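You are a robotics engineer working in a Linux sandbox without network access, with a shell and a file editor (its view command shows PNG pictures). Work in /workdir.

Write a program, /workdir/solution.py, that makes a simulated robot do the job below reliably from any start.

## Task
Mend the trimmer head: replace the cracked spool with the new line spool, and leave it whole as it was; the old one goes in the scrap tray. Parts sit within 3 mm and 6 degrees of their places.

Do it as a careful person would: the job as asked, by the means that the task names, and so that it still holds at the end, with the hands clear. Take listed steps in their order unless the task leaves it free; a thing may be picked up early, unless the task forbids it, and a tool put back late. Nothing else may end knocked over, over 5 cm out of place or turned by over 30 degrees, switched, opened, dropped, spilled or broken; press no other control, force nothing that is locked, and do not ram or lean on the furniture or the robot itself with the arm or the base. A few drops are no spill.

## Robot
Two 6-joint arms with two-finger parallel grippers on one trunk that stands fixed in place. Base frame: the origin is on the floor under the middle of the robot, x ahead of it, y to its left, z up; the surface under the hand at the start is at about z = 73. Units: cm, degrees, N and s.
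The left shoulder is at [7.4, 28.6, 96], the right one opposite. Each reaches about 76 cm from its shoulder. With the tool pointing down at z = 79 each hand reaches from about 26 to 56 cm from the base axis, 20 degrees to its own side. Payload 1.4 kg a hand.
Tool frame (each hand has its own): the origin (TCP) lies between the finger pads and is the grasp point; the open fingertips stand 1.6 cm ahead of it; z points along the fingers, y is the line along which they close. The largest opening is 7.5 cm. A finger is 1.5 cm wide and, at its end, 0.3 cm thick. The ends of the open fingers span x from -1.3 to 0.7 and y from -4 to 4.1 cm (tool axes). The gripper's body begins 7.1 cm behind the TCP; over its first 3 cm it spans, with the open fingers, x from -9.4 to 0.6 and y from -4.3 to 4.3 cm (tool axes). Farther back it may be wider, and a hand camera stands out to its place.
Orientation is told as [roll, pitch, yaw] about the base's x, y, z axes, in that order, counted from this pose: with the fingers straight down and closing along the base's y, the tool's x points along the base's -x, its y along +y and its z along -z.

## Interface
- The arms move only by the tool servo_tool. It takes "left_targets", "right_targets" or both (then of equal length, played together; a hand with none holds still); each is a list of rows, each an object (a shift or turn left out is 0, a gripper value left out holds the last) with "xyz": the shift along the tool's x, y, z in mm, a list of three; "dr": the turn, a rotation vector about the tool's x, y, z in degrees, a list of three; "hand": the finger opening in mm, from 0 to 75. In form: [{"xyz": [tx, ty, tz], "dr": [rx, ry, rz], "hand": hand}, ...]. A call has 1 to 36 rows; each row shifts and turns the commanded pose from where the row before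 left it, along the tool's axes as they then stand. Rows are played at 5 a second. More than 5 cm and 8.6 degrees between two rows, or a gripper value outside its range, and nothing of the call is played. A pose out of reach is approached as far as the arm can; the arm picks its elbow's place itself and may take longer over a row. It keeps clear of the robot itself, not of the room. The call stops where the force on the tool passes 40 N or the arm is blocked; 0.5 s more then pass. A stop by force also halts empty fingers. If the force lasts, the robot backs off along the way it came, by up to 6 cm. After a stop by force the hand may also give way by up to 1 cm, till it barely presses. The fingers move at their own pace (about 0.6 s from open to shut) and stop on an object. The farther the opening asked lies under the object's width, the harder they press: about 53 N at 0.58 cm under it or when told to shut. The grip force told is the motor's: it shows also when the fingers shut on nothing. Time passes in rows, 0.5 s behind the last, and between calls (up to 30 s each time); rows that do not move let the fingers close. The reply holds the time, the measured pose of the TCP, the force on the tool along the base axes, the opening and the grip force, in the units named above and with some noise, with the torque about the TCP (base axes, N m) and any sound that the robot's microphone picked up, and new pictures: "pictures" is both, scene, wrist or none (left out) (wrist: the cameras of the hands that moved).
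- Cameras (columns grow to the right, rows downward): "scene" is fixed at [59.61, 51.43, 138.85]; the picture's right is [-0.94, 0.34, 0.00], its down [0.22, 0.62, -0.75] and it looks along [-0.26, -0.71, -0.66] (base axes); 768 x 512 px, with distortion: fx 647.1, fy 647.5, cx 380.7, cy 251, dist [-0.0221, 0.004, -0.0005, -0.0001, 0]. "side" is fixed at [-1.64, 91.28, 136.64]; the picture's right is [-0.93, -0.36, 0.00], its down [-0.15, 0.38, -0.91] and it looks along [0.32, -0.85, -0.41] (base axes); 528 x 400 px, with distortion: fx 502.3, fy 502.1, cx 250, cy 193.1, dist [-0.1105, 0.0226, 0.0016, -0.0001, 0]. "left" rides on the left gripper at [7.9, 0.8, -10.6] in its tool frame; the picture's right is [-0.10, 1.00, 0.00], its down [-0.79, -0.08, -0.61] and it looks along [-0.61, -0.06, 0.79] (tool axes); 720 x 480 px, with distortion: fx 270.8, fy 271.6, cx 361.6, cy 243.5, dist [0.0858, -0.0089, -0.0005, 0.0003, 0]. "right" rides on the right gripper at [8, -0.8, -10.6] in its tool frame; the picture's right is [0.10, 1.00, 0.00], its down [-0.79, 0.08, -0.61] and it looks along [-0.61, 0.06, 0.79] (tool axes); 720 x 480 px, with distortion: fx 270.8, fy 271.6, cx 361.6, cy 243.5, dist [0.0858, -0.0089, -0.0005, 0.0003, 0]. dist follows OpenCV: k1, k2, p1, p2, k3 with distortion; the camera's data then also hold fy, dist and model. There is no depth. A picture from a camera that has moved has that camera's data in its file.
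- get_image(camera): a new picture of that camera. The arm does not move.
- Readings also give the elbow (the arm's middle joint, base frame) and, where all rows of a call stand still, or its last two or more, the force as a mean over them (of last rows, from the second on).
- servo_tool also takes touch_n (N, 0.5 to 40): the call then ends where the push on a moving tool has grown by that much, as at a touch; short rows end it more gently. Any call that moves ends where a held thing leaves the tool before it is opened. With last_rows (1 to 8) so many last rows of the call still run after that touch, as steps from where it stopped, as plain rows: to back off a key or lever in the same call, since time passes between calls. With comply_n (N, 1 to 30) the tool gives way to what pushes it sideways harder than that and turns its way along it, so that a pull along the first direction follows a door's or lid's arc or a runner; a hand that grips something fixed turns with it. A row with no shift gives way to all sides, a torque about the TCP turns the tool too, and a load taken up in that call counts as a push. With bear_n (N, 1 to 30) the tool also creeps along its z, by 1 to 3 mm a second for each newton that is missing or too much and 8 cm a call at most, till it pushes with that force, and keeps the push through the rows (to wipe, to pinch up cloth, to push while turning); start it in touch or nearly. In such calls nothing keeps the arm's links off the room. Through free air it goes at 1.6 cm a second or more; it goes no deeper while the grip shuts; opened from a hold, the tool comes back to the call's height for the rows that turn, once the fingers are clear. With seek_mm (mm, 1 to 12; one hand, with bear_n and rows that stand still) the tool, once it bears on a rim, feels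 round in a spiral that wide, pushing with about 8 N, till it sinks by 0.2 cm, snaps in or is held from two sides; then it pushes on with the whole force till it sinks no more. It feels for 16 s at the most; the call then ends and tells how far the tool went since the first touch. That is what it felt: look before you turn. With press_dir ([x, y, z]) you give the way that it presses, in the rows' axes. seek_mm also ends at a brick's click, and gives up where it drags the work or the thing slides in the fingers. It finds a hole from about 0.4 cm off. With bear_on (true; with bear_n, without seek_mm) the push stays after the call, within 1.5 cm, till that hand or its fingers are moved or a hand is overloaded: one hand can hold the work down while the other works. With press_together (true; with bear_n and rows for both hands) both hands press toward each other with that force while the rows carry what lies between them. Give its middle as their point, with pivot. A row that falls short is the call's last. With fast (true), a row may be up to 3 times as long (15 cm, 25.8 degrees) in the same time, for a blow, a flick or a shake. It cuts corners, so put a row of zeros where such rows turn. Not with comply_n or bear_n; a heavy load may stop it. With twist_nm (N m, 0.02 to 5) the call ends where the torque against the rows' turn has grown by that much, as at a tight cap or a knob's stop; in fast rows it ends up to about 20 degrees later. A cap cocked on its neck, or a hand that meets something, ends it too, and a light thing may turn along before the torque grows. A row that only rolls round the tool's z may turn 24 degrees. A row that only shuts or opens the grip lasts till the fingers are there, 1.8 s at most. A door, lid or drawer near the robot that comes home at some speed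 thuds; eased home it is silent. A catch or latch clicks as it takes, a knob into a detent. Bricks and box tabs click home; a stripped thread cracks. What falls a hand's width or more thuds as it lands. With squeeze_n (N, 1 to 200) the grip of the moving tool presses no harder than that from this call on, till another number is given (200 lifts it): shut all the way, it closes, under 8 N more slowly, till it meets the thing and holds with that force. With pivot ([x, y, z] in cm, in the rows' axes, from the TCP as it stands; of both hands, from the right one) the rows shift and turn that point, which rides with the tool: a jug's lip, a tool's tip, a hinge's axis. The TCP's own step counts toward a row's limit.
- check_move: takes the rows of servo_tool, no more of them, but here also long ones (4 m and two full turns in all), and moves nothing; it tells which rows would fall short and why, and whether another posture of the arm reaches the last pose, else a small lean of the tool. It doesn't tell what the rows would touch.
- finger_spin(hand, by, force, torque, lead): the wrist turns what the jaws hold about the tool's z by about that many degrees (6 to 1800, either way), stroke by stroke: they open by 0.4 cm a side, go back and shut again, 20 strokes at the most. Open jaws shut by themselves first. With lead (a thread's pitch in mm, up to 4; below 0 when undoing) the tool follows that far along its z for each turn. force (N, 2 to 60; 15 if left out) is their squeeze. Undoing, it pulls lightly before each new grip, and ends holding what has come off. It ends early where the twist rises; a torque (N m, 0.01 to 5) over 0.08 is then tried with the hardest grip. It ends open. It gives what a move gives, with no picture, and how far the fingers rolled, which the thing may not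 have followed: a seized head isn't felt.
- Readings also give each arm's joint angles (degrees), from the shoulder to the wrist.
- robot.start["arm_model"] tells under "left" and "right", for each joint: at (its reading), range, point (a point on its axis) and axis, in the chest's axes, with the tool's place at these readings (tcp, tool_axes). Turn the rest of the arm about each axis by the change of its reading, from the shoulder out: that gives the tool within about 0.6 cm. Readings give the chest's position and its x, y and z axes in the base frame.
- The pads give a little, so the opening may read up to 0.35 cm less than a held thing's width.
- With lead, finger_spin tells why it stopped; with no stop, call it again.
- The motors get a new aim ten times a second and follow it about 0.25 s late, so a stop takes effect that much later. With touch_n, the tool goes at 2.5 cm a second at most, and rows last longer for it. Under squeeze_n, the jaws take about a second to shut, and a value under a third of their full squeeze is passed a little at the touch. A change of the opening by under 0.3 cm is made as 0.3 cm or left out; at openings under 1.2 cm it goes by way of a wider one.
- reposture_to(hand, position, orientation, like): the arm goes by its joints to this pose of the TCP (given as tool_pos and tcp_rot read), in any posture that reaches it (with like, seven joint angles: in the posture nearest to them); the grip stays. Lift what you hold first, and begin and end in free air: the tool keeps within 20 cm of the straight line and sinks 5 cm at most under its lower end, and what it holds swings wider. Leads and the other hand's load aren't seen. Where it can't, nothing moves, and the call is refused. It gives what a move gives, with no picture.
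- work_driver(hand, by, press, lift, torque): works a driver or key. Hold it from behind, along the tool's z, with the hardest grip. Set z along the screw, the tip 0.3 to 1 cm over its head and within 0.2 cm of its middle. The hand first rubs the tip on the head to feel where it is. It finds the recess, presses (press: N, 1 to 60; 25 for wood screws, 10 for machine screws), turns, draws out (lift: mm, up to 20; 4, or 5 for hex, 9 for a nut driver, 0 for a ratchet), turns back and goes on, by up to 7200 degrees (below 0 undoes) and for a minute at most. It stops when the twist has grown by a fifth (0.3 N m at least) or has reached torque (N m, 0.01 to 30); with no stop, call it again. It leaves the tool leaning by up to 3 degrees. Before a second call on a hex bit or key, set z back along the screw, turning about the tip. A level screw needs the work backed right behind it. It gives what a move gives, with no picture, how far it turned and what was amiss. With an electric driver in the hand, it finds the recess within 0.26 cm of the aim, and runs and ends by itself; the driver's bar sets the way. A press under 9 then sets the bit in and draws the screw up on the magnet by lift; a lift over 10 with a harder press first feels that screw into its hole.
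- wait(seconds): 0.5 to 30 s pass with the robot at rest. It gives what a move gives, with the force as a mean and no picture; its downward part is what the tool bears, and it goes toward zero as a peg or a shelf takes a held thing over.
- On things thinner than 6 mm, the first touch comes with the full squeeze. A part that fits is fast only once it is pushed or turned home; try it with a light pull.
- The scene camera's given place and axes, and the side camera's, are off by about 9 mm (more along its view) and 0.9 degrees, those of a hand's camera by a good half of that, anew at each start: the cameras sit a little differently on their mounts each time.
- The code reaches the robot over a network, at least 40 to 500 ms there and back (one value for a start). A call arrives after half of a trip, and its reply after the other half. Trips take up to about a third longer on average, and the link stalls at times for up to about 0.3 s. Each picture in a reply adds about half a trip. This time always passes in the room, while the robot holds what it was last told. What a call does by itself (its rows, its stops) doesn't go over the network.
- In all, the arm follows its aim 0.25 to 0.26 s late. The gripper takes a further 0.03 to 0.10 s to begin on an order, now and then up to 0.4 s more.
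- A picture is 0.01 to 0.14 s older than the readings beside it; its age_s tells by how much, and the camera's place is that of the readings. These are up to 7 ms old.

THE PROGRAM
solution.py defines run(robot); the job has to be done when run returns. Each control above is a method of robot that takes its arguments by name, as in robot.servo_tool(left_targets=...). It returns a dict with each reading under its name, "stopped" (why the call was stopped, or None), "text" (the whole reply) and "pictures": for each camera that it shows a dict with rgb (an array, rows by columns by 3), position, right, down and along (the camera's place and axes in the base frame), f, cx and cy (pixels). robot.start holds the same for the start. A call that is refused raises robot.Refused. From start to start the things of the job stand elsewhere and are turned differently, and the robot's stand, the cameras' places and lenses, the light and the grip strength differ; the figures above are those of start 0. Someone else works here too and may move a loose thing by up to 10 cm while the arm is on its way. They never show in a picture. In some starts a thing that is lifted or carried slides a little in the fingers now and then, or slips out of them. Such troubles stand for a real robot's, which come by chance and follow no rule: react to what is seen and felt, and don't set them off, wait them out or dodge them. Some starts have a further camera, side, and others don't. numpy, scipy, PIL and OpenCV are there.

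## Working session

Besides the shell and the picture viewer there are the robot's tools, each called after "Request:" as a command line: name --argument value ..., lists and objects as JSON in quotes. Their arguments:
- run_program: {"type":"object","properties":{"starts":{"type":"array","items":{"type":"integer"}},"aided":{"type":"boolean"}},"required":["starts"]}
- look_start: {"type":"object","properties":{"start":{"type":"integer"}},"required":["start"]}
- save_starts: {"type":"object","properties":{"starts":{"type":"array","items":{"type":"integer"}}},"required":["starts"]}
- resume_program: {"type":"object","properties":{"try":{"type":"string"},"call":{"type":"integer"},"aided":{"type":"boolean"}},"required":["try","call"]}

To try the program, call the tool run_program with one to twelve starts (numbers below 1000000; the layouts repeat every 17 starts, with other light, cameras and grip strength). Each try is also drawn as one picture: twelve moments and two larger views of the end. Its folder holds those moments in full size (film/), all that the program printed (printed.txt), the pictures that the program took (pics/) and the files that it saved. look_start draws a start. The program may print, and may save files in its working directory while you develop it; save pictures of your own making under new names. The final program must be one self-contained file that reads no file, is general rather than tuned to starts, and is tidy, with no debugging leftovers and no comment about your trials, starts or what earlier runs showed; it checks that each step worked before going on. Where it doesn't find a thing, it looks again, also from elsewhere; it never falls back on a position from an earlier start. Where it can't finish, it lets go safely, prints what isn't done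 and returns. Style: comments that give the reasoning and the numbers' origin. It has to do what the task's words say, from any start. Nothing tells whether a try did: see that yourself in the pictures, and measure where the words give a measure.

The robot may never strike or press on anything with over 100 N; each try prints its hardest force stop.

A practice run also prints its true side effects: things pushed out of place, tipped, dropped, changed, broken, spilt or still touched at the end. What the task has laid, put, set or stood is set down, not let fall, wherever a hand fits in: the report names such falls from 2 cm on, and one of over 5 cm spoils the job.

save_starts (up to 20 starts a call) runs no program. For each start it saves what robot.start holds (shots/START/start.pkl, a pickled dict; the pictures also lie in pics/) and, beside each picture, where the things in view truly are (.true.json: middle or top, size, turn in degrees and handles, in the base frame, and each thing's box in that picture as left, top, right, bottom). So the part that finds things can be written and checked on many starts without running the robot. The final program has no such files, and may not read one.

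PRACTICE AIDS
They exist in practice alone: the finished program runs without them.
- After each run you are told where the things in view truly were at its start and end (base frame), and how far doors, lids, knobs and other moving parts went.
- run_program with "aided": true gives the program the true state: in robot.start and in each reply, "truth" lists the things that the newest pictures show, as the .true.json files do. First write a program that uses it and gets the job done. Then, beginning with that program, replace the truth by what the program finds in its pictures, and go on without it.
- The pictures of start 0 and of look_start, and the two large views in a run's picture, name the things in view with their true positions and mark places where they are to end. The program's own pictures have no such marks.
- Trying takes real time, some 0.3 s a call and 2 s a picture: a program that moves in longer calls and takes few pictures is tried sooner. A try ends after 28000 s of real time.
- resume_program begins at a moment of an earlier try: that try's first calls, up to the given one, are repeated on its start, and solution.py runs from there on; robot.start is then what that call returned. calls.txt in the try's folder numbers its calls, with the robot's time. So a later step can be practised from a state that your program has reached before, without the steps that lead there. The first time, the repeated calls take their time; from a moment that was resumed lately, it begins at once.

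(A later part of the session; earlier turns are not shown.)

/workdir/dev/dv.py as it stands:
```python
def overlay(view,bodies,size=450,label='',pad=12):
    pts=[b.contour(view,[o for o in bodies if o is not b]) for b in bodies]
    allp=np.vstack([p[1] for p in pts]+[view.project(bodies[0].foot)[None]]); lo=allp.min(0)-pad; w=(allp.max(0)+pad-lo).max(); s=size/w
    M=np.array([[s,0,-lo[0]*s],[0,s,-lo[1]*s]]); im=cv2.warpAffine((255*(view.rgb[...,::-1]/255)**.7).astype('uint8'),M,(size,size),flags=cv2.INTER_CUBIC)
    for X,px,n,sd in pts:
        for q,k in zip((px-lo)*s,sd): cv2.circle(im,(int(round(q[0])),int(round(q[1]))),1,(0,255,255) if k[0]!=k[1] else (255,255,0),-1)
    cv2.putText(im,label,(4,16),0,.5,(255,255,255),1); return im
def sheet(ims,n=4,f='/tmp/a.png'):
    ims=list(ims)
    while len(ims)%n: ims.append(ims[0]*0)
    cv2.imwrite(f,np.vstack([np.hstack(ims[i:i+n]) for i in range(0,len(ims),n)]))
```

```bash
cd /workdir/dev && sed -n 1,380p p3_job.py
```

```text
# ---------------------------------------------------------------- the job

AS_FOUND = ['housing', 'cracked spool', 'knob', 'cover']
MENDED = ['housing', 'new spool', 'knob', 'cover']
ENTRY = {'new spool': 3.5, 'knob': 2.3, 'cover': 3.4}
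YAWS, LEANS = np.arange(-120, 121, 10), np.arange(-20, 31, 5)
POSES = (about(2, YAWS) @ about(1, -LEANS)[:, None] @ DOWN).reshape(-1, 3, 3)
OUT_OF_REACH = 1000.
MAP = level_grid(1.)


class Tray:
    radius, height = 9.2, TRAY_RIM

    def __init__(self, xy, yaw, z):
        self.foot, self.axes = at_height(xy, z), about(2, yaw)

    def holds(self, body):
        inside = np.abs((body.foot - self.foot) @ self.axes)[:2] < TRAY_HALF - body.radius + 1
        return inside.all() and angle(body.axis, UP) < 10


class Job:
    def __init__(self, robot):
        self.robot = robot
        self.hands = [Hand(robot, 'left'), Hand(robot, 'right')]
        self.things = {}
        self.tray = None
        self.wood = np.zeros(MAP.shape[:2], bool)
        self.turned = {'cover': 0., 'knob': 0.}
        self.astray = None
        self.scrapped = self.latched = False
        self.squeeze = 30

    @property
    def head(self):
        return self.things['housing']

    def place_of(self, name):
        """The part as a body of its own, whether it lies loose or sits in the head."""
        return self.things.get(name) or Body([name], self.head.foot + SEAT[name] * UP)

    # ------------------------------------------------------------ finding things

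    def around(self, view, name=None):
        """All known bodies but the named one: they may hide it or show behind it."""
        bodies = [body for key, body in self.things.items() if key != name]
        return bodies + ([view.hand.carried()] if view.hand and view.hand.held else [])

    def guesses(self, view, name):
        """Poses to try: where the thing was, where it may have fallen, then wherever its colour shows."""
        known = self.things.get(name)
        names = known.names if known else AS_FOUND if name == 'housing' else [name]
        z = view.hand.floor if view.hand else BOARD_Z
        if known:
            yield known.copy()
        if name == self.astray:
            yield Body(names, self.head.foot + SEAT[name] * UP)
        yield from (Body(names, foot) for foot in likely_places(view, names, z, self.around(view, name)))
        if name == self.astray == 'cracked spool':
            for x in (-2.2, 0, 2.2):
                for y in (-.9, .9):
                    yield Body(names, self.tray.foot + self.tray.axes @ [x, y, TRAY_FLOOR])

    def detect(self, view, name):
        """The thing as this picture shows it, or None."""
        others = self.around(view, name)
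        best, best_score = None, 0.
        for body in self.guesses(view, name):
            if view.hand:
                edges = fit(view, body, others, shift=2., tilt=8. if name == self.astray else 3., reach=18)
            else:
                edges = fit(view, body, others, shift=(3, 3, .3), tilt=1., reach=6)
            colours, in_view = colour_match(view, body, others)
            trace('detect', view=view, body=body, others=others, edges=edges, colours=colours, in_view=in_view)
            if edges > .45 and colours > .6 and in_view > .15 and edges + colours > best_score:
                best, best_score = body, edges + colours
            if best_score > 1.45:
                break
        return best

    def sight(self, view, name):
        """Notes where a picture shows the thing. False if it doesn't show it."""
        body, hand = self.detect(view, name), view.hand
        if body is None:
            return False
        if not hand:
            body.axis = UP
        elif name == 'housing' or angle(body.axis, UP) < (5 if hand.levelled else 9):
            hand.level_by(view, body)
            if name == 'housing' or abs(body.foot[2] - hand.floor) < 1.5:
                hand.floor = body.foot[2]
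        self.things[name] = body
        if hand:
            self.chart(view)
        return True

    def chart(self, view):
        """Notes where the board is bare, as far as a levelled picture shows it."""
        ground = at_height(MAP, view.hand.floor)
        shown = in_sight(view, ground, self.around(view))
        shown &= np.linalg.norm(ground - view.pos, axis=-1) < 2 * (view.pos[2] - view.hand.floor)
        self.wood[shown] = view.colour_at(ground[shown]) == WOOD

    def fixed_views(self):
        for camera in ('scene', 'side'):
            if camera in self.robot.start['pictures']:
                yield View(self.robot.get_image(camera=camera)['pictures'][camera])

    def outlooks(self):
        """Pictures from ever more places, for a thing that is not where it was thought to be."""
        yield from self.fixed_views()
        for hand in [h for h in self.hands if h.held] or self.hands:
            for bearing in np.sign(hand.base[1]) * np.array([-50, -20, 10, 40]):
                self.travel(hand, hand.around(bearing, 32, 97), about(2, bearing) @ about(1, -10) @ DOWN)
                yield hand.view()
        yield from self.fixed_views()

    def search(self, name):
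        print(f'looking for the {name} elsewhere')
        for view in self.outlooks():
            if self.sight(view, name):
                return view
        raise GiveUp(f'the {name} was not found')

    def sight_tray(self, view, least=.6):
        z = view.hand.floor if view.hand else BOARD_Z
        score, xy, yaw = find_tray(view, z, self.around(view))
        trace('tray', view=view, score=score, xy=xy, yaw=yaw, others=self.around(view))
        if score > least:
            self.tray = Tray(xy, yaw, z)
        return score > least

    def search_tray(self):
        print('looking for the tray elsewhere')
        if not any(self.sight_tray(view) for view in self.outlooks()):
            raise GiveUp('the scrap tray was not found')

    def survey(self):
        pictures = self.robot.start['pictures']
        views = [hand.view(pictures.get(hand.side)) for hand in self.hands]
        views += [View(pictures[camera]) for camera in ('scene', 'side') if camera in pictures]
        for name in ('housing', 'new spool'):
            if not any(self.sight(view, name) for view in views):
                self.search(name)
        found = [find_tray(view, BOARD_Z, self.around(view)) for view in views]
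        score, xy, yaw = max(found, key=lambda f: sum(g[0] for g in found if np.linalg.norm(f[1] - g[1]) < 7) + f[0])
        self.tray = Tray(xy, yaw, BOARD_Z)
        self.look_round()

    def look_round(self):
        """A look at the head from high up, which shows the bare board on both sides of it."""
        hand = min(self.hands, key=lambda h: np.linalg.norm(self.head.foot[:2] - h.base))
        bearing, radius = hand.bearing(self.head.foot), np.linalg.norm(self.head.foot[:2] - hand.base)
        self.travel(hand, hand.around(bearing, np.clip(radius - 6, 22, 40), 97), about(2, bearing) @ about(1, -12) @ DOWN)
        if not self.sight(hand.view(), 'housing'):
            self.search('housing')

    def check_load(self, hand):
        """A new picture, and from it how the part lies in the fingers now."""
        view = hand.view()
        others = list(self.things.values())
        best = None
        for shift, tilt, reach in ((.3, 3., 6), (1., 10., 16)):
            body = hand.carried()
            edges = fit(view, body, others, shift, tilt, reach)
            trace('held', view=view, body=body, others=others, edges=edges)
            if best is None or edges > best[0]:
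                best = edges, body
            if edges > .65:
                break
        if best[0] > .35:
            hand.hold(best[1])
        return view

    # ------------------------------------------------------------ planning

    def headroom(self, points, skip=()):
        """How far each point would have to rise to pass 1.5 cm over the things and the slab."""
        xy = points[..., :2]
        top = np.where(((xy > SLAB_LOW[:2] - 2) & (xy < SLAB_HIGH[:2] + 2)).all(-1), SLAB_HIGH[2], 0.)
        for name, body in {**self.things, 'tray': self.tray}.items():
            if body and name not in skip:
                near = np.linalg.norm(xy - body.foot[:2], axis=-1) < body.radius + 2
                top = np.maximum(top, near * (body.foot[2] + body.height))
        return top + 1.5 - points[..., 2]

    def effort(self, hand, name, feet, poses, skip=()):
        """The cost of holding the part at each of these feet (rows) in each of these poses (columns)."""
        height, _, opening = GRIPS[name]
        tcp = feet[:, None] + height * UP - PAD * poses[:, :, 2]
        high = at_height(tcp[..., :2], BOARD_Z + 15.5)
        cost = (np.degrees(np.arccos(-poses[:, 2, 2].clip(-1, 1))) / 12) ** 2 + (hand.twist(tcp, poses) / 45) ** 2
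        cost += 2. * ~hand.reaches(high, poses, 4.)
        cost += OUT_OF_REACH * ~(hand.reaches(tcp, poses, 1.5) & hand.reaches(high, poses, 1.5))
        corners = tcp[:, :, None] + hand.outline(opening) @ poses.transpose(0, 2, 1)
        return cost + 5 * self.headroom(corners, (name, *skip)).max(-1).clip(0)

    def spots(self, name):
        """Bare places on the board for this part, and a cost for the cramped and the far ones."""
        radius = Body([name], UP).radius
        bare = cv2.morphologyEx(self.wood.astype(np.uint8), cv2.MORPH_CLOSE, np.ones((2, 2)))
        _, patches = cv2.connectedComponents(bare)
        from_head = np.linalg.norm(MAP - self.head.foot[:2], axis=-1)
        bare &= np.isin(patches, patches[from_head < 12])
        gap = cv2.distanceTransform(bare, cv2.DIST_L2, 5) - radius
        for body in (*self.things.values(), self.tray):
            gap = np.minimum(gap, np.linalg.norm(MAP - body.foot[:2], axis=-1) - body.radius - radius)
        gap = np.minimum(gap, np.linalg.norm(MAP - MAP.clip(SLAB_LOW[:2], SLAB_HIGH[:2]), axis=-1) - radius - 2)
        free = (gap > 2)[::2, ::2]
        cost = (5 - gap).clip(0) ** 2 / 2 + from_head / 15
        return at_height(MAP[::2, ::2][free], self.head.foot[2]), cost[::2, ::2][free]

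    def places(self, name, goal):
        """Where the part may go next: (kind, feet, cost). For the head or the tray, the board is a
        halfway house at the cost of the rest of the way, by whichever hand."""
        feet, cost = self.spots(name)
        if goal == 'board':
            return [('board', feet, cost)]
        if goal == 'housing':
            aims, aim_cost = (self.head.foot + SEAT[name] * UP)[None], np.zeros(1)
        else:
            offsets = np.array([(x, y, TRAY_FLOOR) for x in (-1.5, 0, 1.5) for y in (-.5, 0, .5)])
            aims = self.tray.foot + offsets @ self.tray.axes.T
            slab = np.linalg.norm(aims[:, :2] - aims[:, :2].clip(SLAB_LOW[:2], SLAB_HIGH[:2]), axis=1)
            aim_cost = (offsets[:, :2] != 0).sum(1) + 3 * (8 - slab).clip(0)
        shape = -1, len(LEANS), len(YAWS)
        onward = [(self.effort(hand, name, feet, POSES).reshape(shape).min(2)
                   + (self.effort(hand, name, aims, POSES, [goal]) + aim_cost[:, None]).reshape(shape).min((0, 2))).min(1)
                  for hand in self.hands]
        return [(goal, aims, aim_cost), ('board', feet, cost + 4 + np.min(onward, 0))]

    def turn_cost(self, name, turn):
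        return np.abs(self.turned[name] + turn) / 8 if name in self.turned else np.abs(turn) / 200

    def choose_grip(self, name, goal):
        """The hand and its orientation for taking the part up. The lean has to suit both ends of the way."""
        part, places = self.place_of(name), self.places(name, goal) if goal else []
        poses = turn_onto(UP, part.axis) @ POSES
        skip = [] if name in self.things and part.foot[2] < self.head.foot[2] + 2 else ['housing']
        options = []
        for hand in self.hands:
            cost = self.effort(hand, name, part.foot[None], poses, skip).reshape(len(LEANS), -1) + hand.resting
            if places:
                there = np.vstack([self.effort(hand, name, feet, POSES, [kind]) + extra[:, None]
                                   for kind, feet, extra in places]).min(0, initial=OUT_OF_REACH)
                cost += (there.reshape(len(LEANS), 1, -1) + self.turn_cost(name, YAWS - YAWS[:, None])).min(2)
            options.append((cost.min(), hand, POSES[cost.argmin()]))
        cost, hand, R = min(options, key=lambda option: option[0])
        trace('grip', name=name, hand=hand, R=R, cost=cost)
        if cost >= OUT_OF_REACH:
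            raise GiveUp(f'no hand reaches the {name} and a place for it')
        return hand, R

    def choose_place(self, hand, goal):
        """Kind of place, foot and turn about the vertical for the part in this hand."""
        name, options = hand.held.names[0], []
        for kind, feet, extra in self.places(name, goal):
            if len(feet):
                cost = self.effort(hand, name, feet, self.upright(hand, YAWS), [kind])
                cost += extra[:, None] + self.turn_cost(name, YAWS)
                i, k = np.unravel_index(cost.argmin(), cost.shape)
                options.append((cost[i, k], kind, feet[i], YAWS[k]))
        best = min(options, key=lambda option: option[0], default=[OUT_OF_REACH])
        trace('place', best=best, job=self)
        if best[0] >= OUT_OF_REACH:
            raise GiveUp(f'there is no place in reach for the {name}')
        return best[1:]

    def upright(self, hand, turn):
        """The hand's orientation that holds its load upright, turned by so much since the grip."""
        return about(2, turn) @ turn_onto(hand.gripped_as @ hand.held.axis, UP) @ hand.gripped_as

    # ------------------------------------------------------------ moving

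    def rest(self, hand):
        if not hand.resting:
            bearing = 40 * np.sign(hand.base[1])
            self.fly(hand, hand.around(bearing, 25, 99), about(2, bearing) @ about(1, -5) @ DOWN)
            hand.resting = True

    def travel(self, hand, tcp, R):
        self.rest(self.hands[hand is self.hands[0]])
        self.fly(hand, tcp, R)

    def fly(self, hand, tcp, R):
        """Up, over and down, no higher than the things under the way make necessary."""
        corners = hand.outline(hand.opening)
        if hand.held:
            corners = np.vstack([corners, hand.held.foot + ring(0, hand.held.radius, 8) @ frame_of(hand.held.axis).T])
        ways = []
        for bulge in (0, 6):
            points, poses = hand.arc(tcp, R, bulge)
            swept = points[:, None] + corners @ poses.transpose(0, 2, 1)
            rise = np.maximum(self.headroom(swept), hand.floor + 5.6 - swept[..., 2]).max(1)
            points[:, 2] = np.maximum(points[:, 2], (points[:, 2] + rise).max())
            ways.append((points[:, 2].mean() + bulge / 5 + 5 * (~hand.reaches(points, poses, .5)).any(), points, poses))
        _, points, poses = min(ways, key=lambda way: way[0])
        if points[0, 2] > hand.tcp[2] + .3:
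            hand.move(points[0])
        hand.follow(zip(points[1:], poses[1:]))
        if np.linalg.norm(hand.tcp - points[-1]) > 3:
            raise Setback(f'the {hand.side} hand fell short of its aim')

    def grip_pose(self, name, R):
        part = self.place_of(name)
        R = turn_onto(UP, part.axis) @ R
        return part.foot + GRIPS[name][0] * part.axis - PAD * R[:, 2], R

    def approach(self, name, goal):
        """Brings the open fingers of the better hand round the part, by three looks on the way in."""
        key = name if name in self.things else 'housing'
        hand, R = self.choose_grip(name, goal)
        tcp, tilted = self.grip_pose(name, R)
        self.travel(hand, tcp - (6 if key == 'housing' else 10) * tilted[:, 2], tilted)
        hand.open(GRIPS[name][2])
        for height in (3., 2.):
            was = self.things[key].foot
            self.refind(hand, key)
            if np.linalg.norm((self.things[key].foot - was)[:2]) > (5 if height == 3 else 1):
                raise Setback(f'the {key} is not where it was')
            tcp, tilted = self.grip_pose(name, R)
            if height == 3:
                hand.move(at_height(tcp[:2], hand.tcp[2] - 1), tilted)
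            hand.move(tcp + height * UP, tilted, step=1.)
        hand.move(tcp + UP, tilted, step=.5)
        trace('near', hand=hand, tcp=tcp)
        if hand.lower(hand.tcp[2] - tcp[2], force=8) and hand.tcp[2] > tcp[2] + .5:
            raise Setback(f'the fingers met something on the way down to the {name}')
        return hand

    def refind(self, hand, name):
        if not self.sight(hand.view(), name):
            self.withdraw(hand)
            self.search(name)
            raise Setback(f'the {name} was not under the hand')

    def withdraw(self, hand):
        """Straight up till the fingertips, or the load, are clear of everything near them."""
        tip = hand.carried().foot if hand.held else hand.tcp + 1.6 * hand.R[:, 2]
        rise = max(self.headroom(ring(tip, 4, 8)).max(), hand.floor + 8 - tip[2])
        if rise > .5:
            hand.shift(min(rise, 3), step=.4)
        if rise > 3:
            hand.shift(rise - 3, step=1.5)

    def pick(self, name, goal):
        hand = self.approach(name, goal)
        part = self.place_of(name)
        hand.close(self.squeeze)
        trace('closed', hand=hand, name=name)
        if abs(hand.opening - GRIPS[name][1]) > .4:
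            raise Setback(f'the fingers shut to {hand.opening} cm, which is not the width of the {name}')
        hand.hold(part)
        # The pads have drawn the part to their middle and set its wall along them.
        hand.held.foot[1] = hand.held.axis[1] = 0
        hand.held.axis = unit(hand.held.axis)
        hand.gripped_as = hand.R
        if not self.things.pop(name, None):
            self.things['housing'] = Body(self.head.names[:-1], self.head.foot)
        self.astray = None
        self.withdraw(hand)
        self.chart(self.check_load(hand))
        return hand

    def let_go(self, hand, turn):
        """Opens on a part that is borne, rises and looks how it stands."""
        part = hand.carried()
        self.astray = name = part.names[0]
        self.things[name] = part
        if name in self.turned:
            self.turned[name] += turn
        hand.open(GRIPS[name][2])
        self.withdraw(hand)
        self.settle(hand)

    def carry(self, hand, foot, turn):
        R = self.upright(hand, turn)
```

```bash
cd /workdir/dev && sed -n 381,900p p3_job.py
```

```text
        self.travel(hand, foot - R @ hand.held.foot, R)
        return self.check_load(hand)

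    def bring_foot(self, hand, foot, turn, step=1.):
        R = self.upright(hand, turn)
        hand.move(foot - R @ hand.held.foot, R, step)

    def set_down(self, hand, foot, turn):
        self.bring_foot(hand, at_height(foot[:2], hand.carried().foot[2] - .5), turn)
        self.bring_foot(hand, foot + 4.5 * UP, turn)
        borne = hand.lower(hand.carried().foot[2] - foot[2] + 2.5)
        if borne and hand.carried().foot[2] > foot[2] + 1:
            borne = hand.lower(hand.carried().foot[2] - foot[2] + 2.5, force=12)
        trace('down', hand=hand, foot=foot, borne=borne)
        if not borne or hand.carried().foot[2] > foot[2] + 1.6:
            self.wood[np.linalg.norm(MAP - foot[:2], axis=-1) < 3] = False
            raise Setback(f'the {hand.held.names[0]} did not come to rest at the height of its place')
        self.let_go(hand, turn)

    def park(self, hand, foot, turn):
        foot = at_height(foot[:2], hand.floor)
        self.carry(hand, foot + 6 * UP, turn)
        self.set_down(hand, foot, turn)

    def scrap(self, hand):
        """Looks at the tray from beside it, as the spool would hide it from above, and sets the spool in."""
        _, foot, turn = self.choose_place(hand, 'tray')
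        radius = np.linalg.norm(foot[:2] - hand.base)
        aside = np.degrees(12 / radius) * np.sign(hand.bearing(hand.tcp) - hand.bearing(foot))
        view = self.carry(hand, hand.around(hand.bearing(foot) + aside, radius - 2, hand.floor + 9), turn + aside)
        if not self.sight_tray(view):
            self.search_tray()
            raise Setback('the tray was not beside the hand')
        kind, foot, turn = self.choose_place(hand, 'tray')
        if kind == 'board':
            return self.park(hand, foot, turn)
        if self.sight_tray(self.carry(hand, foot + 8 * UP, turn)):
            foot = self.choose_place(hand, 'tray')[1]
        self.set_down(hand, foot, turn)

    def insert(self, hand, turn):
        """Lines the part up with the housing, both seen in the same pictures, and lowers it in."""
        name = hand.held.names[0]
        view = self.carry(hand, self.head.foot + (self.head.height + 1.5) * UP, turn)
        for looks in range(6):
            was = self.head.foot
            if not self.sight(view, 'housing'):
                self.withdraw(hand)
                self.search('housing')
                raise Setback('the head was not under the hand')
            if np.linalg.norm((self.head.foot - was)[:2]) > (5 if looks == 0 else 1):
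                raise Setback('the head is not where it was')
            part, seat = hand.carried(), self.head.foot + SEAT[name] * UP
            off = np.linalg.norm((part.foot - seat)[:2])
            trace('align', hand=hand, part=part, seat=seat)
            if looks and off < .3 and angle(part.axis, UP) < 1.5:
                break
            self.bring_foot(hand, at_height(seat[:2], part.foot[2] if off > 1.5 else seat[2] + ENTRY[name] + .8), turn)
            view = self.check_load(hand)
        for height in (.4, 0.):
            self.bring_foot(hand, seat + (ENTRY[name] + height) * UP, turn, step=.2)
        trace('entry', hand=hand, seat=seat)
        hand.lower(ENTRY[name] + 1.2)
        if hand.carried().foot[2] > seat[2] + .4:
            hand.lower(hand.carried().foot[2] - seat[2] + 1.2, force=10)
        self.check_load(hand)
        trace('seat', hand=hand, seat=seat)
        if hand.carried().foot[2] > seat[2] + .5:
            raise Setback(f'the {name} stopped short of its seat')
        self.let_go(hand, turn)

    def settle(self, hand):
        """Finds out how the part that was let go, or has slipped, has come to rest."""
        name, view = self.astray, hand.view()
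        if not self.sight(view, name):
            view = self.search(name)
        if view.hand and np.linalg.norm(self.things[name].foot - self.head.foot - SEAT[name] * UP) < 3:
            if self.sight(view, 'housing') and self.sight(view, name):
                part, stack = self.things[name], self.head.names + [name]
                off = part.foot - self.head.foot - SEAT[name] * UP
                trace('settle', off=off, tilt=angle(part.axis, UP))
                if np.linalg.norm(off) < .45 and part.axis[2] == 1 and stack in (MENDED[:len(stack)], AS_FOUND[:len(stack)]):
                    del self.things[name]
                    self.things['housing'] = Body(stack, self.head.foot)
        elif name == 'cracked spool':
            self.sight_tray(view)
            self.scrapped = self.tray.holds(self.things[name])
        self.astray = None

    def latch(self):
        """Presses the cover home with the open fingertips on its shoulder, and tries it with a light pull."""
        hand = self.approach('cover', None)
        z = hand.tcp[2]
        for force in (18, 28):
            hand.lower(4, force)
            trace('pressed', hand=hand)
            hand.shift(z + .3 - hand.tcp[2])
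            hand.close(10)
            before = hand.tcp[2], hand.force[2]
            hand.shift(.7)
            rise, pull = hand.tcp[2] - before[0], before[1] - hand.force[2]
            trace('pull', rise=rise, pull=pull)
            self.latched = rise < .4 and pull > 3
            hand.shift(-.7)
            hand.open(7.5)
            if self.latched:
                break
        hand.lower(4, 18)
        self.withdraw(hand)
        self.latched = True

    # ------------------------------------------------------------ the order of things

    def transfer(self, name, goal):
        hand = next((h for h in self.hands if h.held), None) or self.pick(name, goal)
        kind, foot, turn = self.choose_place(hand, goal)
        if kind == 'housing':
            self.insert(hand, turn)
        elif kind == 'tray':
            self.scrap(hand)
        else:
            self.park(hand, foot, turn)

    def next_step(self):
        """Does what the state of things calls for. False once nothing is left to do."""
        stack = self.head.names
        held = [hand.held.names[0] for hand in self.hands if hand.held]
        if stack != MENDED[:len(stack)]:
            name = stack[-1]
        elif not self.scrapped:
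            name = 'cracked spool'
        elif stack != MENDED:
            name = MENDED[len(stack)]
        elif not self.latched:
            self.latch()
            return True
        else:
            return False
        name = held[0] if held else name
        due = self.scrapped and stack + [name] == MENDED[:len(stack) + 1]
        self.transfer(name, 'tray' if name == 'cracked spool' else 'housing' if due else 'board')
        return True

    def recover(self):
        """After a setback: clear of the work, with open fingers unless they hold a part."""
        for hand in self.hands:
            if not hand.resting:
                if not hand.held:
                    hand.open(7.5)
                self.withdraw(hand)
                if self.astray:
                    self.settle(hand)

    def mend(self):
        self.survey()
        setbacks, shaken = 0, False
        while setbacks < 8:
            try:
                if shaken:
                    self.recover()
                shaken = False
                if not self.next_step():
                    break
            except Setback as setback:
                print(setback)
                setbacks, shaken = setbacks + 1, True
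                if isinstance(setback, Slip):
                    self.astray = name = setback.part.names[0]
                    self.things[name] = Body([name], at_height(setback.part.foot[:2], self.head.foot[2]))
        for hand in self.hands:
            self.rest(hand)


class GiveUp(Exception):
    """The job cannot be finished."""


def run(robot):
    Job(robot).mend()
```

View /workdir/start0/pics/000_scene.png

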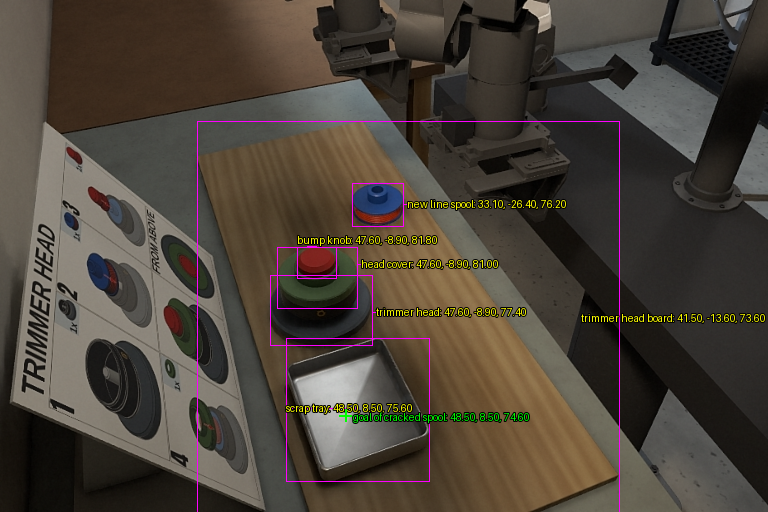

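```bash
cd /workdir && ls runs | tail -20 && cat runs/014_start5/trace.txt | cut -c1-170 | grep -v detect | grep -v held | head -120; cat dev/lg.py; cat dev/t8.py
```

```text
002_start2
003_start2
004_start2
007_start2
008_start2
009_start2
010_start2
011_start2
012_start2
013_start2
014_start0
014_start1
014_start11
014_start3
014_start5
014_start7
  3    12 grip cover right [  0. -15.  30.] 6.39
 10    21 near [-0.02 -0.    1.09] F [0.8 0.8 0.8]
 12    25 closed cover [44.32  1.95 83.58] 5.68 F [3.9 2.  2. ]
 13    27 !! pop  [] [44.27, 1.97, 86.15]
 15    28 place 2.74 board [ 51.   -14.    75.03] 0
 21    41 down [ 0.16  0.12 -0.27] True F [-3.  -1.3  1.2]
 25    46 grip knob left [  0. -15. -20.] 6.54
 33    64 near [ 0.   -0.03  1.17] F [-2.1  2.5  0.4]
 35    68 closed knob [44.93 -0.58 82.92] 4.71 F [-0.5  0.8  0.5]
 38    71 place 4.13 board [43.   28.   74.55] 0
 43    83 down [ 0.15 -0.15 -0.26] True F [1.5 1.5 1.9]
 47    88 grip cracked spool left [  0. -20. -30.] 7.69
 56   101 near [0.08 0.   1.08] F [ 0.5 -0.8  0.2]
 58   105 closed cracked spool [45.03 -0.61 82.26] 3.1 F [-0.3 -1.2  3.8]
 61   108 place 4.49 tray [57.45 20.9  74.6 ] 10
 61   108 place 4.49 tray [57.45 20.9  74.6 ] 10
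 64   112 tray #88 0.6 [58.8 20.9] 86 ([57.9, 21.6, 75.6], -91.0)
 64   112 ## looking for the tray elsewhere
 65   112 tray #90 0.56 [49.35 -6.1 ] 64 ([57.9, 21.6, 75.6], -91.0)
 66   112 tray #92 0.83 [57.45 21.35] -88 ([57.9, 21.6, 75.6], -91.0)
 66   112 ## the tray was not beside the hand
 66   112 place 4.45 tray [57.45 21.35 74.6 ] 20
 66   112 place 4.45 tray [57.45 21.35 74.6 ] 20
 68   118 tray #98 0.67 [58.8 20.9] 86 ([57.9, 21.6, 75.6], -91.0)
 68   118 place 16.38 board [43.   14.   74.61] 0
 73   129 down [ 0.02  0.03 -0.11] True F [-0.8 -0.8  2.1]
 77   134 tray #112 0.77 [57.9 20. ] 84 ([57.9, 21.6, 75.6], -91.0)
 77   134 grip cracked spool left [  0. -20. -20.] 7.6
 84   144 near [ 0.   -0.05  1.08] F [ 0.1 -0.2  1.2]
 86   148 closed cracked spool [42.85 14.04 78.62] 3.13 F [-2.3  0.4  5.4]
 89   152 place 4.89 tray [57.9  20.   74.79] 0
 89   152 place 4.89 tray [57.9  20.   74.79] 0
 92   156 tray #136 0.45 [57.9  20.45] -88 ([57.9, 21.6, 75.6], -91.0)
 92   156 ## looking for the tray elsewhere
 93   156 tray #138 0.68 [49.35 -6.1 ] 64 ([57.9, 21.6, 75.6], -91.0)
 93   156 ## the tray was not beside the hand
 93   156 place 45.48 board [45.   16.   74.61] 0
 98   169 down [0.01 0.02 0.12] True F [-3.2  0.8  1.7]
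102   173 tray #152 0.83 [57.45 20.9 ] 84 ([57.9, 21.6, 75.6], -91.0)
102   173 grip cracked spool left [  0. -20. -10.] 7.6
109   183 near [ 0.13 -0.01  0.86] F [-0.3 -0.3  1.8]
111   187 closed cracked spool [44.88 15.95 78.66] 3.08 F [ 1.3 -1.2  4.7]
114   191 place 4.74 tray [57.45 20.9  74.85] 0
114   191 place 4.74 tray [57.45 20.9  74.85] 0
116   193 tray #173 0.65 [58.35 20.  ] 86 ([57.9, 21.6, 75.6], -91.0)
116   193 place 4.79 tray [58.35 20.   74.76] 0
118   196 tray #178 0.27 [64.65 20.45] 46 ([57.9, 21.6, 75.6], -91.0)
122   206 down [-0.17  0.03  0.07] True F [ 1.5 -0.6  4.7]
126   211 tray #188 0.61 [57.9  21.35] 86 ([57.9, 21.6, 75.6], -91.0)
126   211 grip new spool right [ -0. -15.  10.] 6.26
133   226 ## the new spool is not where it was
135   229 grip new spool right [  0. -15.  20.] 5.2
143   239 near [-0.07  0.06  1.13] F [-0.5  0.2  1.2]
145   244 closed new spool [ 40.25 -17.87  78.89] 3.13 F [-2.1  0.   5.1]
148   247 place 3.6 housing [45.19 -0.69 78.03] 10
150   250 align [ 0.62 -2.41  4.43] 0.55 true [ 0.7  -2.3   4.43] 1
152   252 align [ 0.44 -0.25  4.26] 0.35 true [ 0.4  -0.2   4.33] 1
154   254 align [-0.   -0.23  3.94] 1.02 true [-0.1  -0.2   4.03] 1
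156   257 entry [-0.06  0.01  3.5 ] 0.31 F [ 4.5  3.3 -0.8]
158   262 seat [-0.08  0.03 -0.06] 1.23 F [-0.5  0.2  2.2]
162   266 settle off [-0.08  0.03  0.04] tilt 0.0
162   266 grip knob left [  0. -15. -20.] 4.39
171   284 near [-0.03 -0.01  1.05] F [-0.6  0.3  1.4]
173   288 closed knob [42.91 27.87 76.8 ] 4.71 F [-1.5  0.7  1.7]
176   292 place 1.73 housing [44.43  1.96 80.94] 0
179   297 align [-0.35  2.56  4.27] 0.49 true [-0.6  2.6  4.2] 1
181   299 align [0.11 0.3  4.12] 0.41 true [0.  0.4 4.1] 1
183   301 align [-0.1   0.1   2.99] 0.51 true [-0.2  0.2  3. ] 0
185   304 entry [ 0.03 -0.01  2.13] 0.13 F [ 5.2 -3.3 -0.6]
187   307 seat [ 0.15 -0.03  0.  ] 0.35 F [-0.3  0.3  1.5]
191   311 settle off [-0.02 -0.05 -0.02] tilt 0.0
191   311 grip cover right [  0. -20.  70.] 8.38
200   334 near [0.09 0.08 1.05] F [0.6 0.1 1.4]
202   338 closed cover [ 51.16 -14.45  77.95] 5.7 F [2.1 0.8 4.3]
205   341 place 3.28 housing [44.98 -0.8  80.08] 0
208   345 ## looking for the housing elsewhere
209   345 ## the head was not under the hand
209   345 place 3.21 housing [41.45 -0.72 79.63] 0
211   348 ## looking for the housing elsewhere
213   348 ## the head was not under the hand
213   348 place 3.28 housing [44.51 -0.21 79.58] 0
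215   351 ## looking for the housing elsewhere
216   351 ## the head was not under the hand
216   351 place 3.17 housing [41.44 -0.73 79.6 ] 0
218   354 ## looking for the housing elsewhere
220   354 ## the head was not under the hand
220   354 place 3.28 housing [44.51 -0.21 79.57] 0
222   357 ## looking for the housing elsewhere
223   357 ## the head was not under the hand
import pickle,glob,sys,cv2,numpy as np
exec(open('/workdir/dev/p1_vision.py').read()); exec(open('/workdir/dev/dv.py').read())
np.set_printoptions(precision=2,suppress=True,linewidth=190)
def load(r): return pickle.load(open(glob.glob(f'/workdir/runs/*{r}/log.pkl')[0] if '_' in str(r) else glob.glob(f'/workdir/runs/{int(r):03d}_*/log.pkl')[0],'rb'))
class H: pass
def mkview(L,d):
    p=L[d['id']]; v=View(dict(rgb=cv2.imdecode(p[1],1)[...,::-1],position=d['pos'],right=d['axes'][0],down=d['axes'][1],along=d['axes'][2],f=d['f'][0],fy=d['f'][1],cx=d['centre'][0],cy=d['centre'][1],dist=d['dist']))
    v.clear=np.unpackbits(p[2]).reshape(v.clear.shape); v.truth=p[3]
    if d['hand']: v.hand=H(); v.hand.side,v.hand.tcp,v.hand.R,v.hand.opening,v.hand.floor=d['hand']
    return v
PAL=np.array([[60,140,200],[0,200,0],[0,0,255],[255,0,0],[0,0,0],[0,0,0],[128,128,128]],np.uint8)
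def full(v,bodies=(),label='',classes=False):
    im=PAL[v.colours()].copy() if classes else (255*(v.rgb[...,::-1]/255)**.7).astype('uint8').copy()
    im[v.clear==0]=im[v.clear==0]//2+np.uint8([60,0,60])
    for b in bodies:
        for q in b.contour(v,[o for o in bodies if o is not b])[1]: cv2.circle(im,tuple(np.rint(q).astype(int).tolist()),0,(0,255,255),-1)
    cv2.putText(im,label,(4,16),0,.6,(255,255,255),2); return cv2.resize(im,(720,480))
if __name__=='__main__':
    L=load(sys.argv[1]); ims=[]; mode=sys.argv[2]
    for i in map(int,sys.argv[3:]):
        e=L[i]; v=mkview(L,e[1]); B=[Body(*e[2])]+[Body(*o) for o in e[3]] if e[0]!='tray' else []
        if mode=='z': ims.append(overlay(v,B[:1]+[b for b in B[1:] if np.linalg.norm((b.foot-B[0].foot)[:2])<6],400,str(i)))
        else:
            ims.append(full(v,B,str(i)))
            if mode=='c': ims.append(full(v,B,str(i),True))
    sheet(ims,4 if mode=='z' else 2)
from lg import *
import time,collections
from multiprocessing import Pool
def job(r):
    L=load(r); out=[]; rng=np.random.default_rng(0); n=0
    for i,e in enumerate(L):
        if e[0]=='detect' and e[4]>.55 and e[5]>.7 and e[1]['hand']:
            n+=1
            if n%2: continue
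            v=mkview(L,e[1]); b=Body(*e[2]); o=[Body(*x) for x in e[3]]
            if b.foot[2]>76.5: continue
            t=time.time(); P=likely_places(v,b.names,b.foot[2]+rng.normal(0,.7),o); t=time.time()-t
            res=None
            for k,p in enumerate(P):
                c=Body(b.names,p); q=fit(v,c,o,2.,3.,18)
                if np.linalg.norm(c.foot-b.foot)<.5: res=(k,np.linalg.norm((p-b.foot)[:2])); break
                elif q>.45 and colour_match(v,c,o)[0]>.6: out.append(('FALSE',r,i,b.names,c.foot-b.foot,q))
            c=Body(b.names,b.foot+rng.normal(0,[1,1,.6])); d=c.foot-b.foot; q=fit(v,c,o,2.,3.,18); ok=np.linalg.norm(c.foot-b.foot)<.5
            if not ok and q>.45 and colour_match(v,c,o)[0]>.6: out.append(('FALSE',r,i,b.names,c.foot-b.foot,q))
            out.append((b.names[0]+str(len(b.names))+('H' if v.hand.opening<5.5 or 5.65<v.hand.opening<6 else ''),r,i,res,ok,t))
    return out
R=sum(Pool(2).map(job,sys.argv[1:]),[])
G=collections.defaultdict(list)
for r in R:
    if r[0]=='FALSE': print(r)
    else: G[r[0]].append(r)
for k,g in sorted(G.items()): print(k,len(g),'scratch miss',[(r[1],r[2]) for r in g if not r[3]],'err',np.percentile([r[3][1] for r in g if r[3]],[50,90]),'near miss',sum(not r[4] for r in g),'t',np.mean([r[5] for r in g]).round(2))
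```

```bash
cd /workdir && grep -E "^(20[0-9]|21[0-3]) " runs/014_start5/trace.txt | cut -c1-170 | head -50
```

```text
200   334 near [0.09 0.08 1.05] F [0.6 0.1 1.4]
202   338 closed cover [ 51.16 -14.45  77.95] 5.7 F [2.1 0.8 4.3]
205   341 held #305 right cover 1 [ 50.97 -14.23  82.29] tilt 0.1 e 0.77 c  v  T[51.1, -15.0] z81.5 t0
205   341 place 3.28 housing [44.98 -0.8  80.08] 0
208   345 held #310 right cover 1 [44.88 -0.77 85.79] tilt 0.41 e 0.73 c  v  T[45.3, -2.1] z84.8 t1
208   345 detect #311 right housing 3 [45.09 -0.49 76.62] tilt 1.84 e 0.06 c 0.62 v 0.5 T[44.9, 0.2] z74.2 t0
208   345 detect #312 right housing 3 [59.76 26.   75.8 ] tilt 0.83 e 0.4 c 0.99 v 0.24 T[44.9, 0.2] z74.2 t0
208   345 detect #313 right housing 3 [27.6   1.75 75.45] tilt 0.26 e 0.06 c 0.67 v 0.55 T[44.9, 0.2] z74.2 t0
208   345 detect #314 right housing 3 [42.41 -0.85 74.64] tilt 1.55 e 0.17 c 0.32 v 0.51 T[44.9, 0.2] z74.2 t0
208   345 ## looking for the housing elsewhere
209   345 detect #316 fixed housing 3 [43.51  0.61 74.69] tilt 0.03 e 0.1 c 0.41 v 1.0 T[44.9, 0.2] z74.2 t0
209   345 detect #317 fixed housing 3 [41.45 -0.72 74.23] tilt 0.34 e 0.56 c 0.65 v 1.0 T[44.9, 0.2] z74.2 t0
209   345 detect #318 fixed housing 3 [ 12.31 -46.24  74.19] tilt 0.1 e 0.05 c 0.57 v 0.78 T[44.9, 0.2] z74.2 t0
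209   345 detect #319 fixed housing 3 [ 26.35 -10.71  74.21] tilt 0.04 e 0.07 c 0.23 v 0.98 T[44.9, 0.2] z74.2 t0
209   345 ## the head was not under the hand
209   345 place 3.21 housing [41.45 -0.72 79.63] 0
211   348 held #323 right cover 1 [41.47 -0.71 84.98] tilt 0.59 e 0.75 c  v  T[42.1, -2.2] z83.9 t1
211   348 detect #324 right housing 3 [41.74 -0.99 74.52] tilt 0.91 e 0.08 c 0.26 v 0.48 T[44.9, 0.2] z74.2 t0
211   348 detect #325 right housing 3 [56.42 21.76 72.72] tilt 0.78 e 0.14 c 0.45 v 0.26 T[44.9, 0.2] z74.2 t0
211   348 detect #326 right housing 3 [72.03 -2.68 74.68] tilt 2.81 e 0.1 c 0.88 v 0.48 T[44.9, 0.2] z74.2 t0
211   348 detect #327 right housing 3 [26.54  0.37 75.07] tilt 0.44 e 0.08 c 0.57 v 0.57 T[44.9, 0.2] z74.2 t0
211   348 ## looking for the housing elsewhere
212   348 detect #329 fixed housing 3 [41.52 -0.63 74.24] tilt 0.26 e 0.51 c 0.55 v 1.0 T[44.9, 0.2] z74.2 t0
212   348 detect #330 fixed housing 3 [41.52 -0.63 74.23] tilt 0.25 e 0.51 c 0.55 v 1.0 T[44.9, 0.2] z74.2 t0
212   348 detect #331 fixed housing 3 [ 11.06 -45.14  74.21] tilt 0.06 e 0.01 c 0.66 v 0.75 T[44.9, 0.2] z74.2 t0
212   348 detect #332 fixed housing 3 [27.69 -9.46 74.22] tilt 0.14 e 0.08 c 0.25 v 1.0 T[44.9, 0.2] z74.2 t0
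213   348 detect #334 fixed housing 3 [41.45 -0.14 74.23] tilt 0.09 e 0.16 c 0.41 v 1.0 T[44.9, 0.2] z74.2 t0
213   348 detect #335 fixed housing 3 [44.51 -0.21 74.18] tilt 0.35 e 0.57 c 0.68 v 1.0 T[44.9, 0.2] z74.2 t0
213   348 detect #336 fixed housing 3 [56.94 24.64 74.19] tilt 0.08 e 0.18 c 0.43 v 0.86 T[44.9, 0.2] z74.2 t0
213   348 detect #337 fixed housing 3 [ 69.15 -18.13  74.2 ] tilt 0.03 e 0.14 c 0.35 v 1.0 T[44.9, 0.2] z74.2 t0
213   348 ## the head was not under the hand
213   348 place 3.28 housing [44.51 -0.21 79.58] 0
```

```bash
cd /workdir/dev && python lg.py 14_start5 c 311 317
```

```text
(no output)
```

View /tmp/a.png

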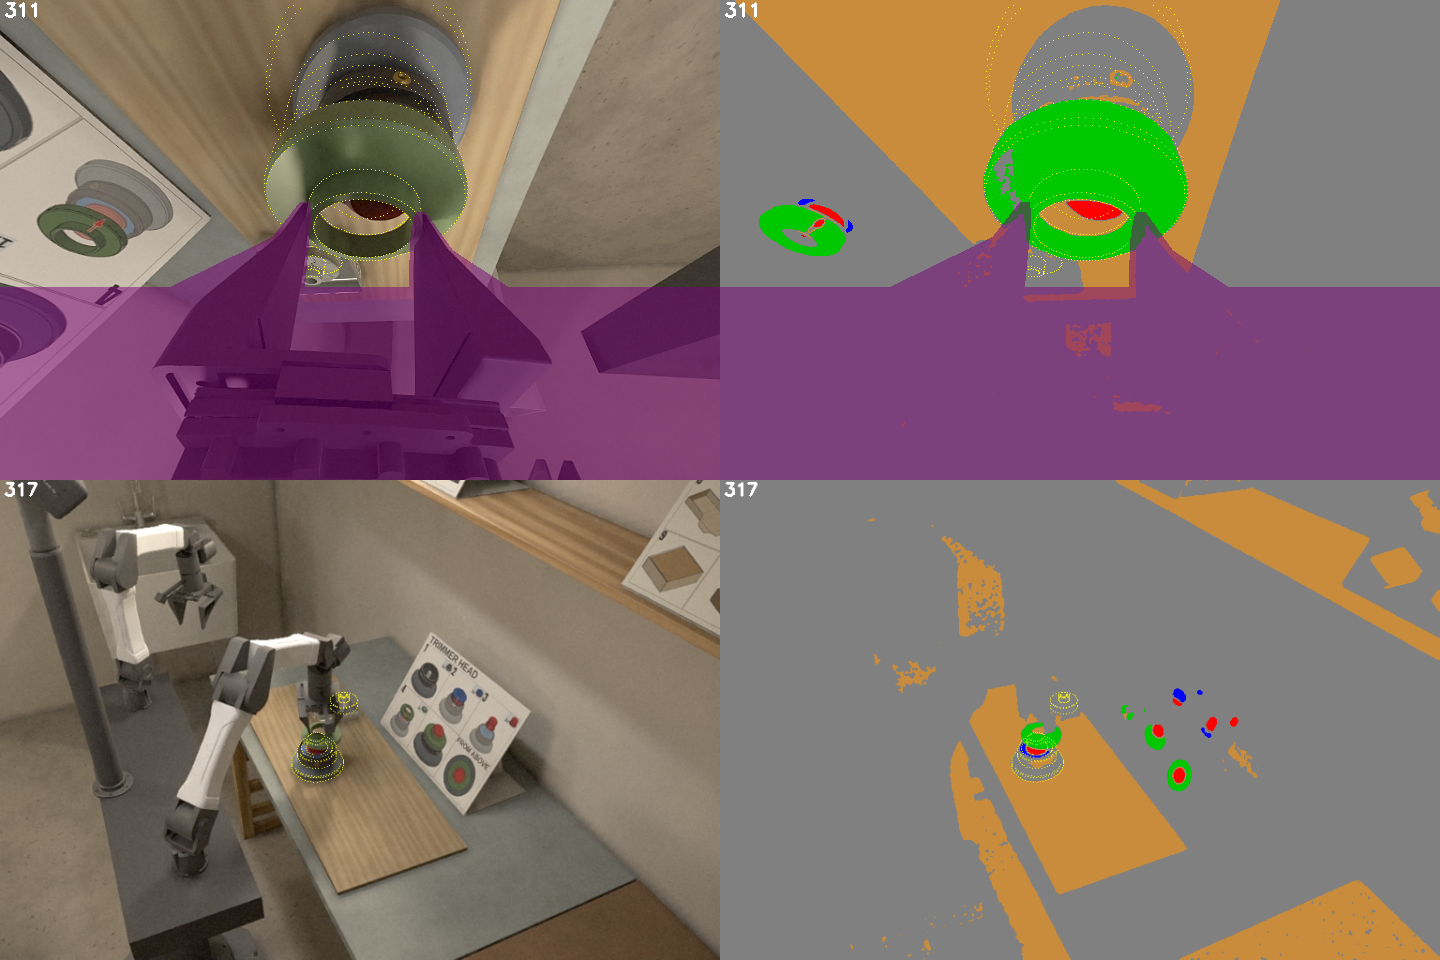

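```bash
cd /workdir/dev && python lg.py 14_start5 f 88 136 173 178
```

```text
(no output)
```

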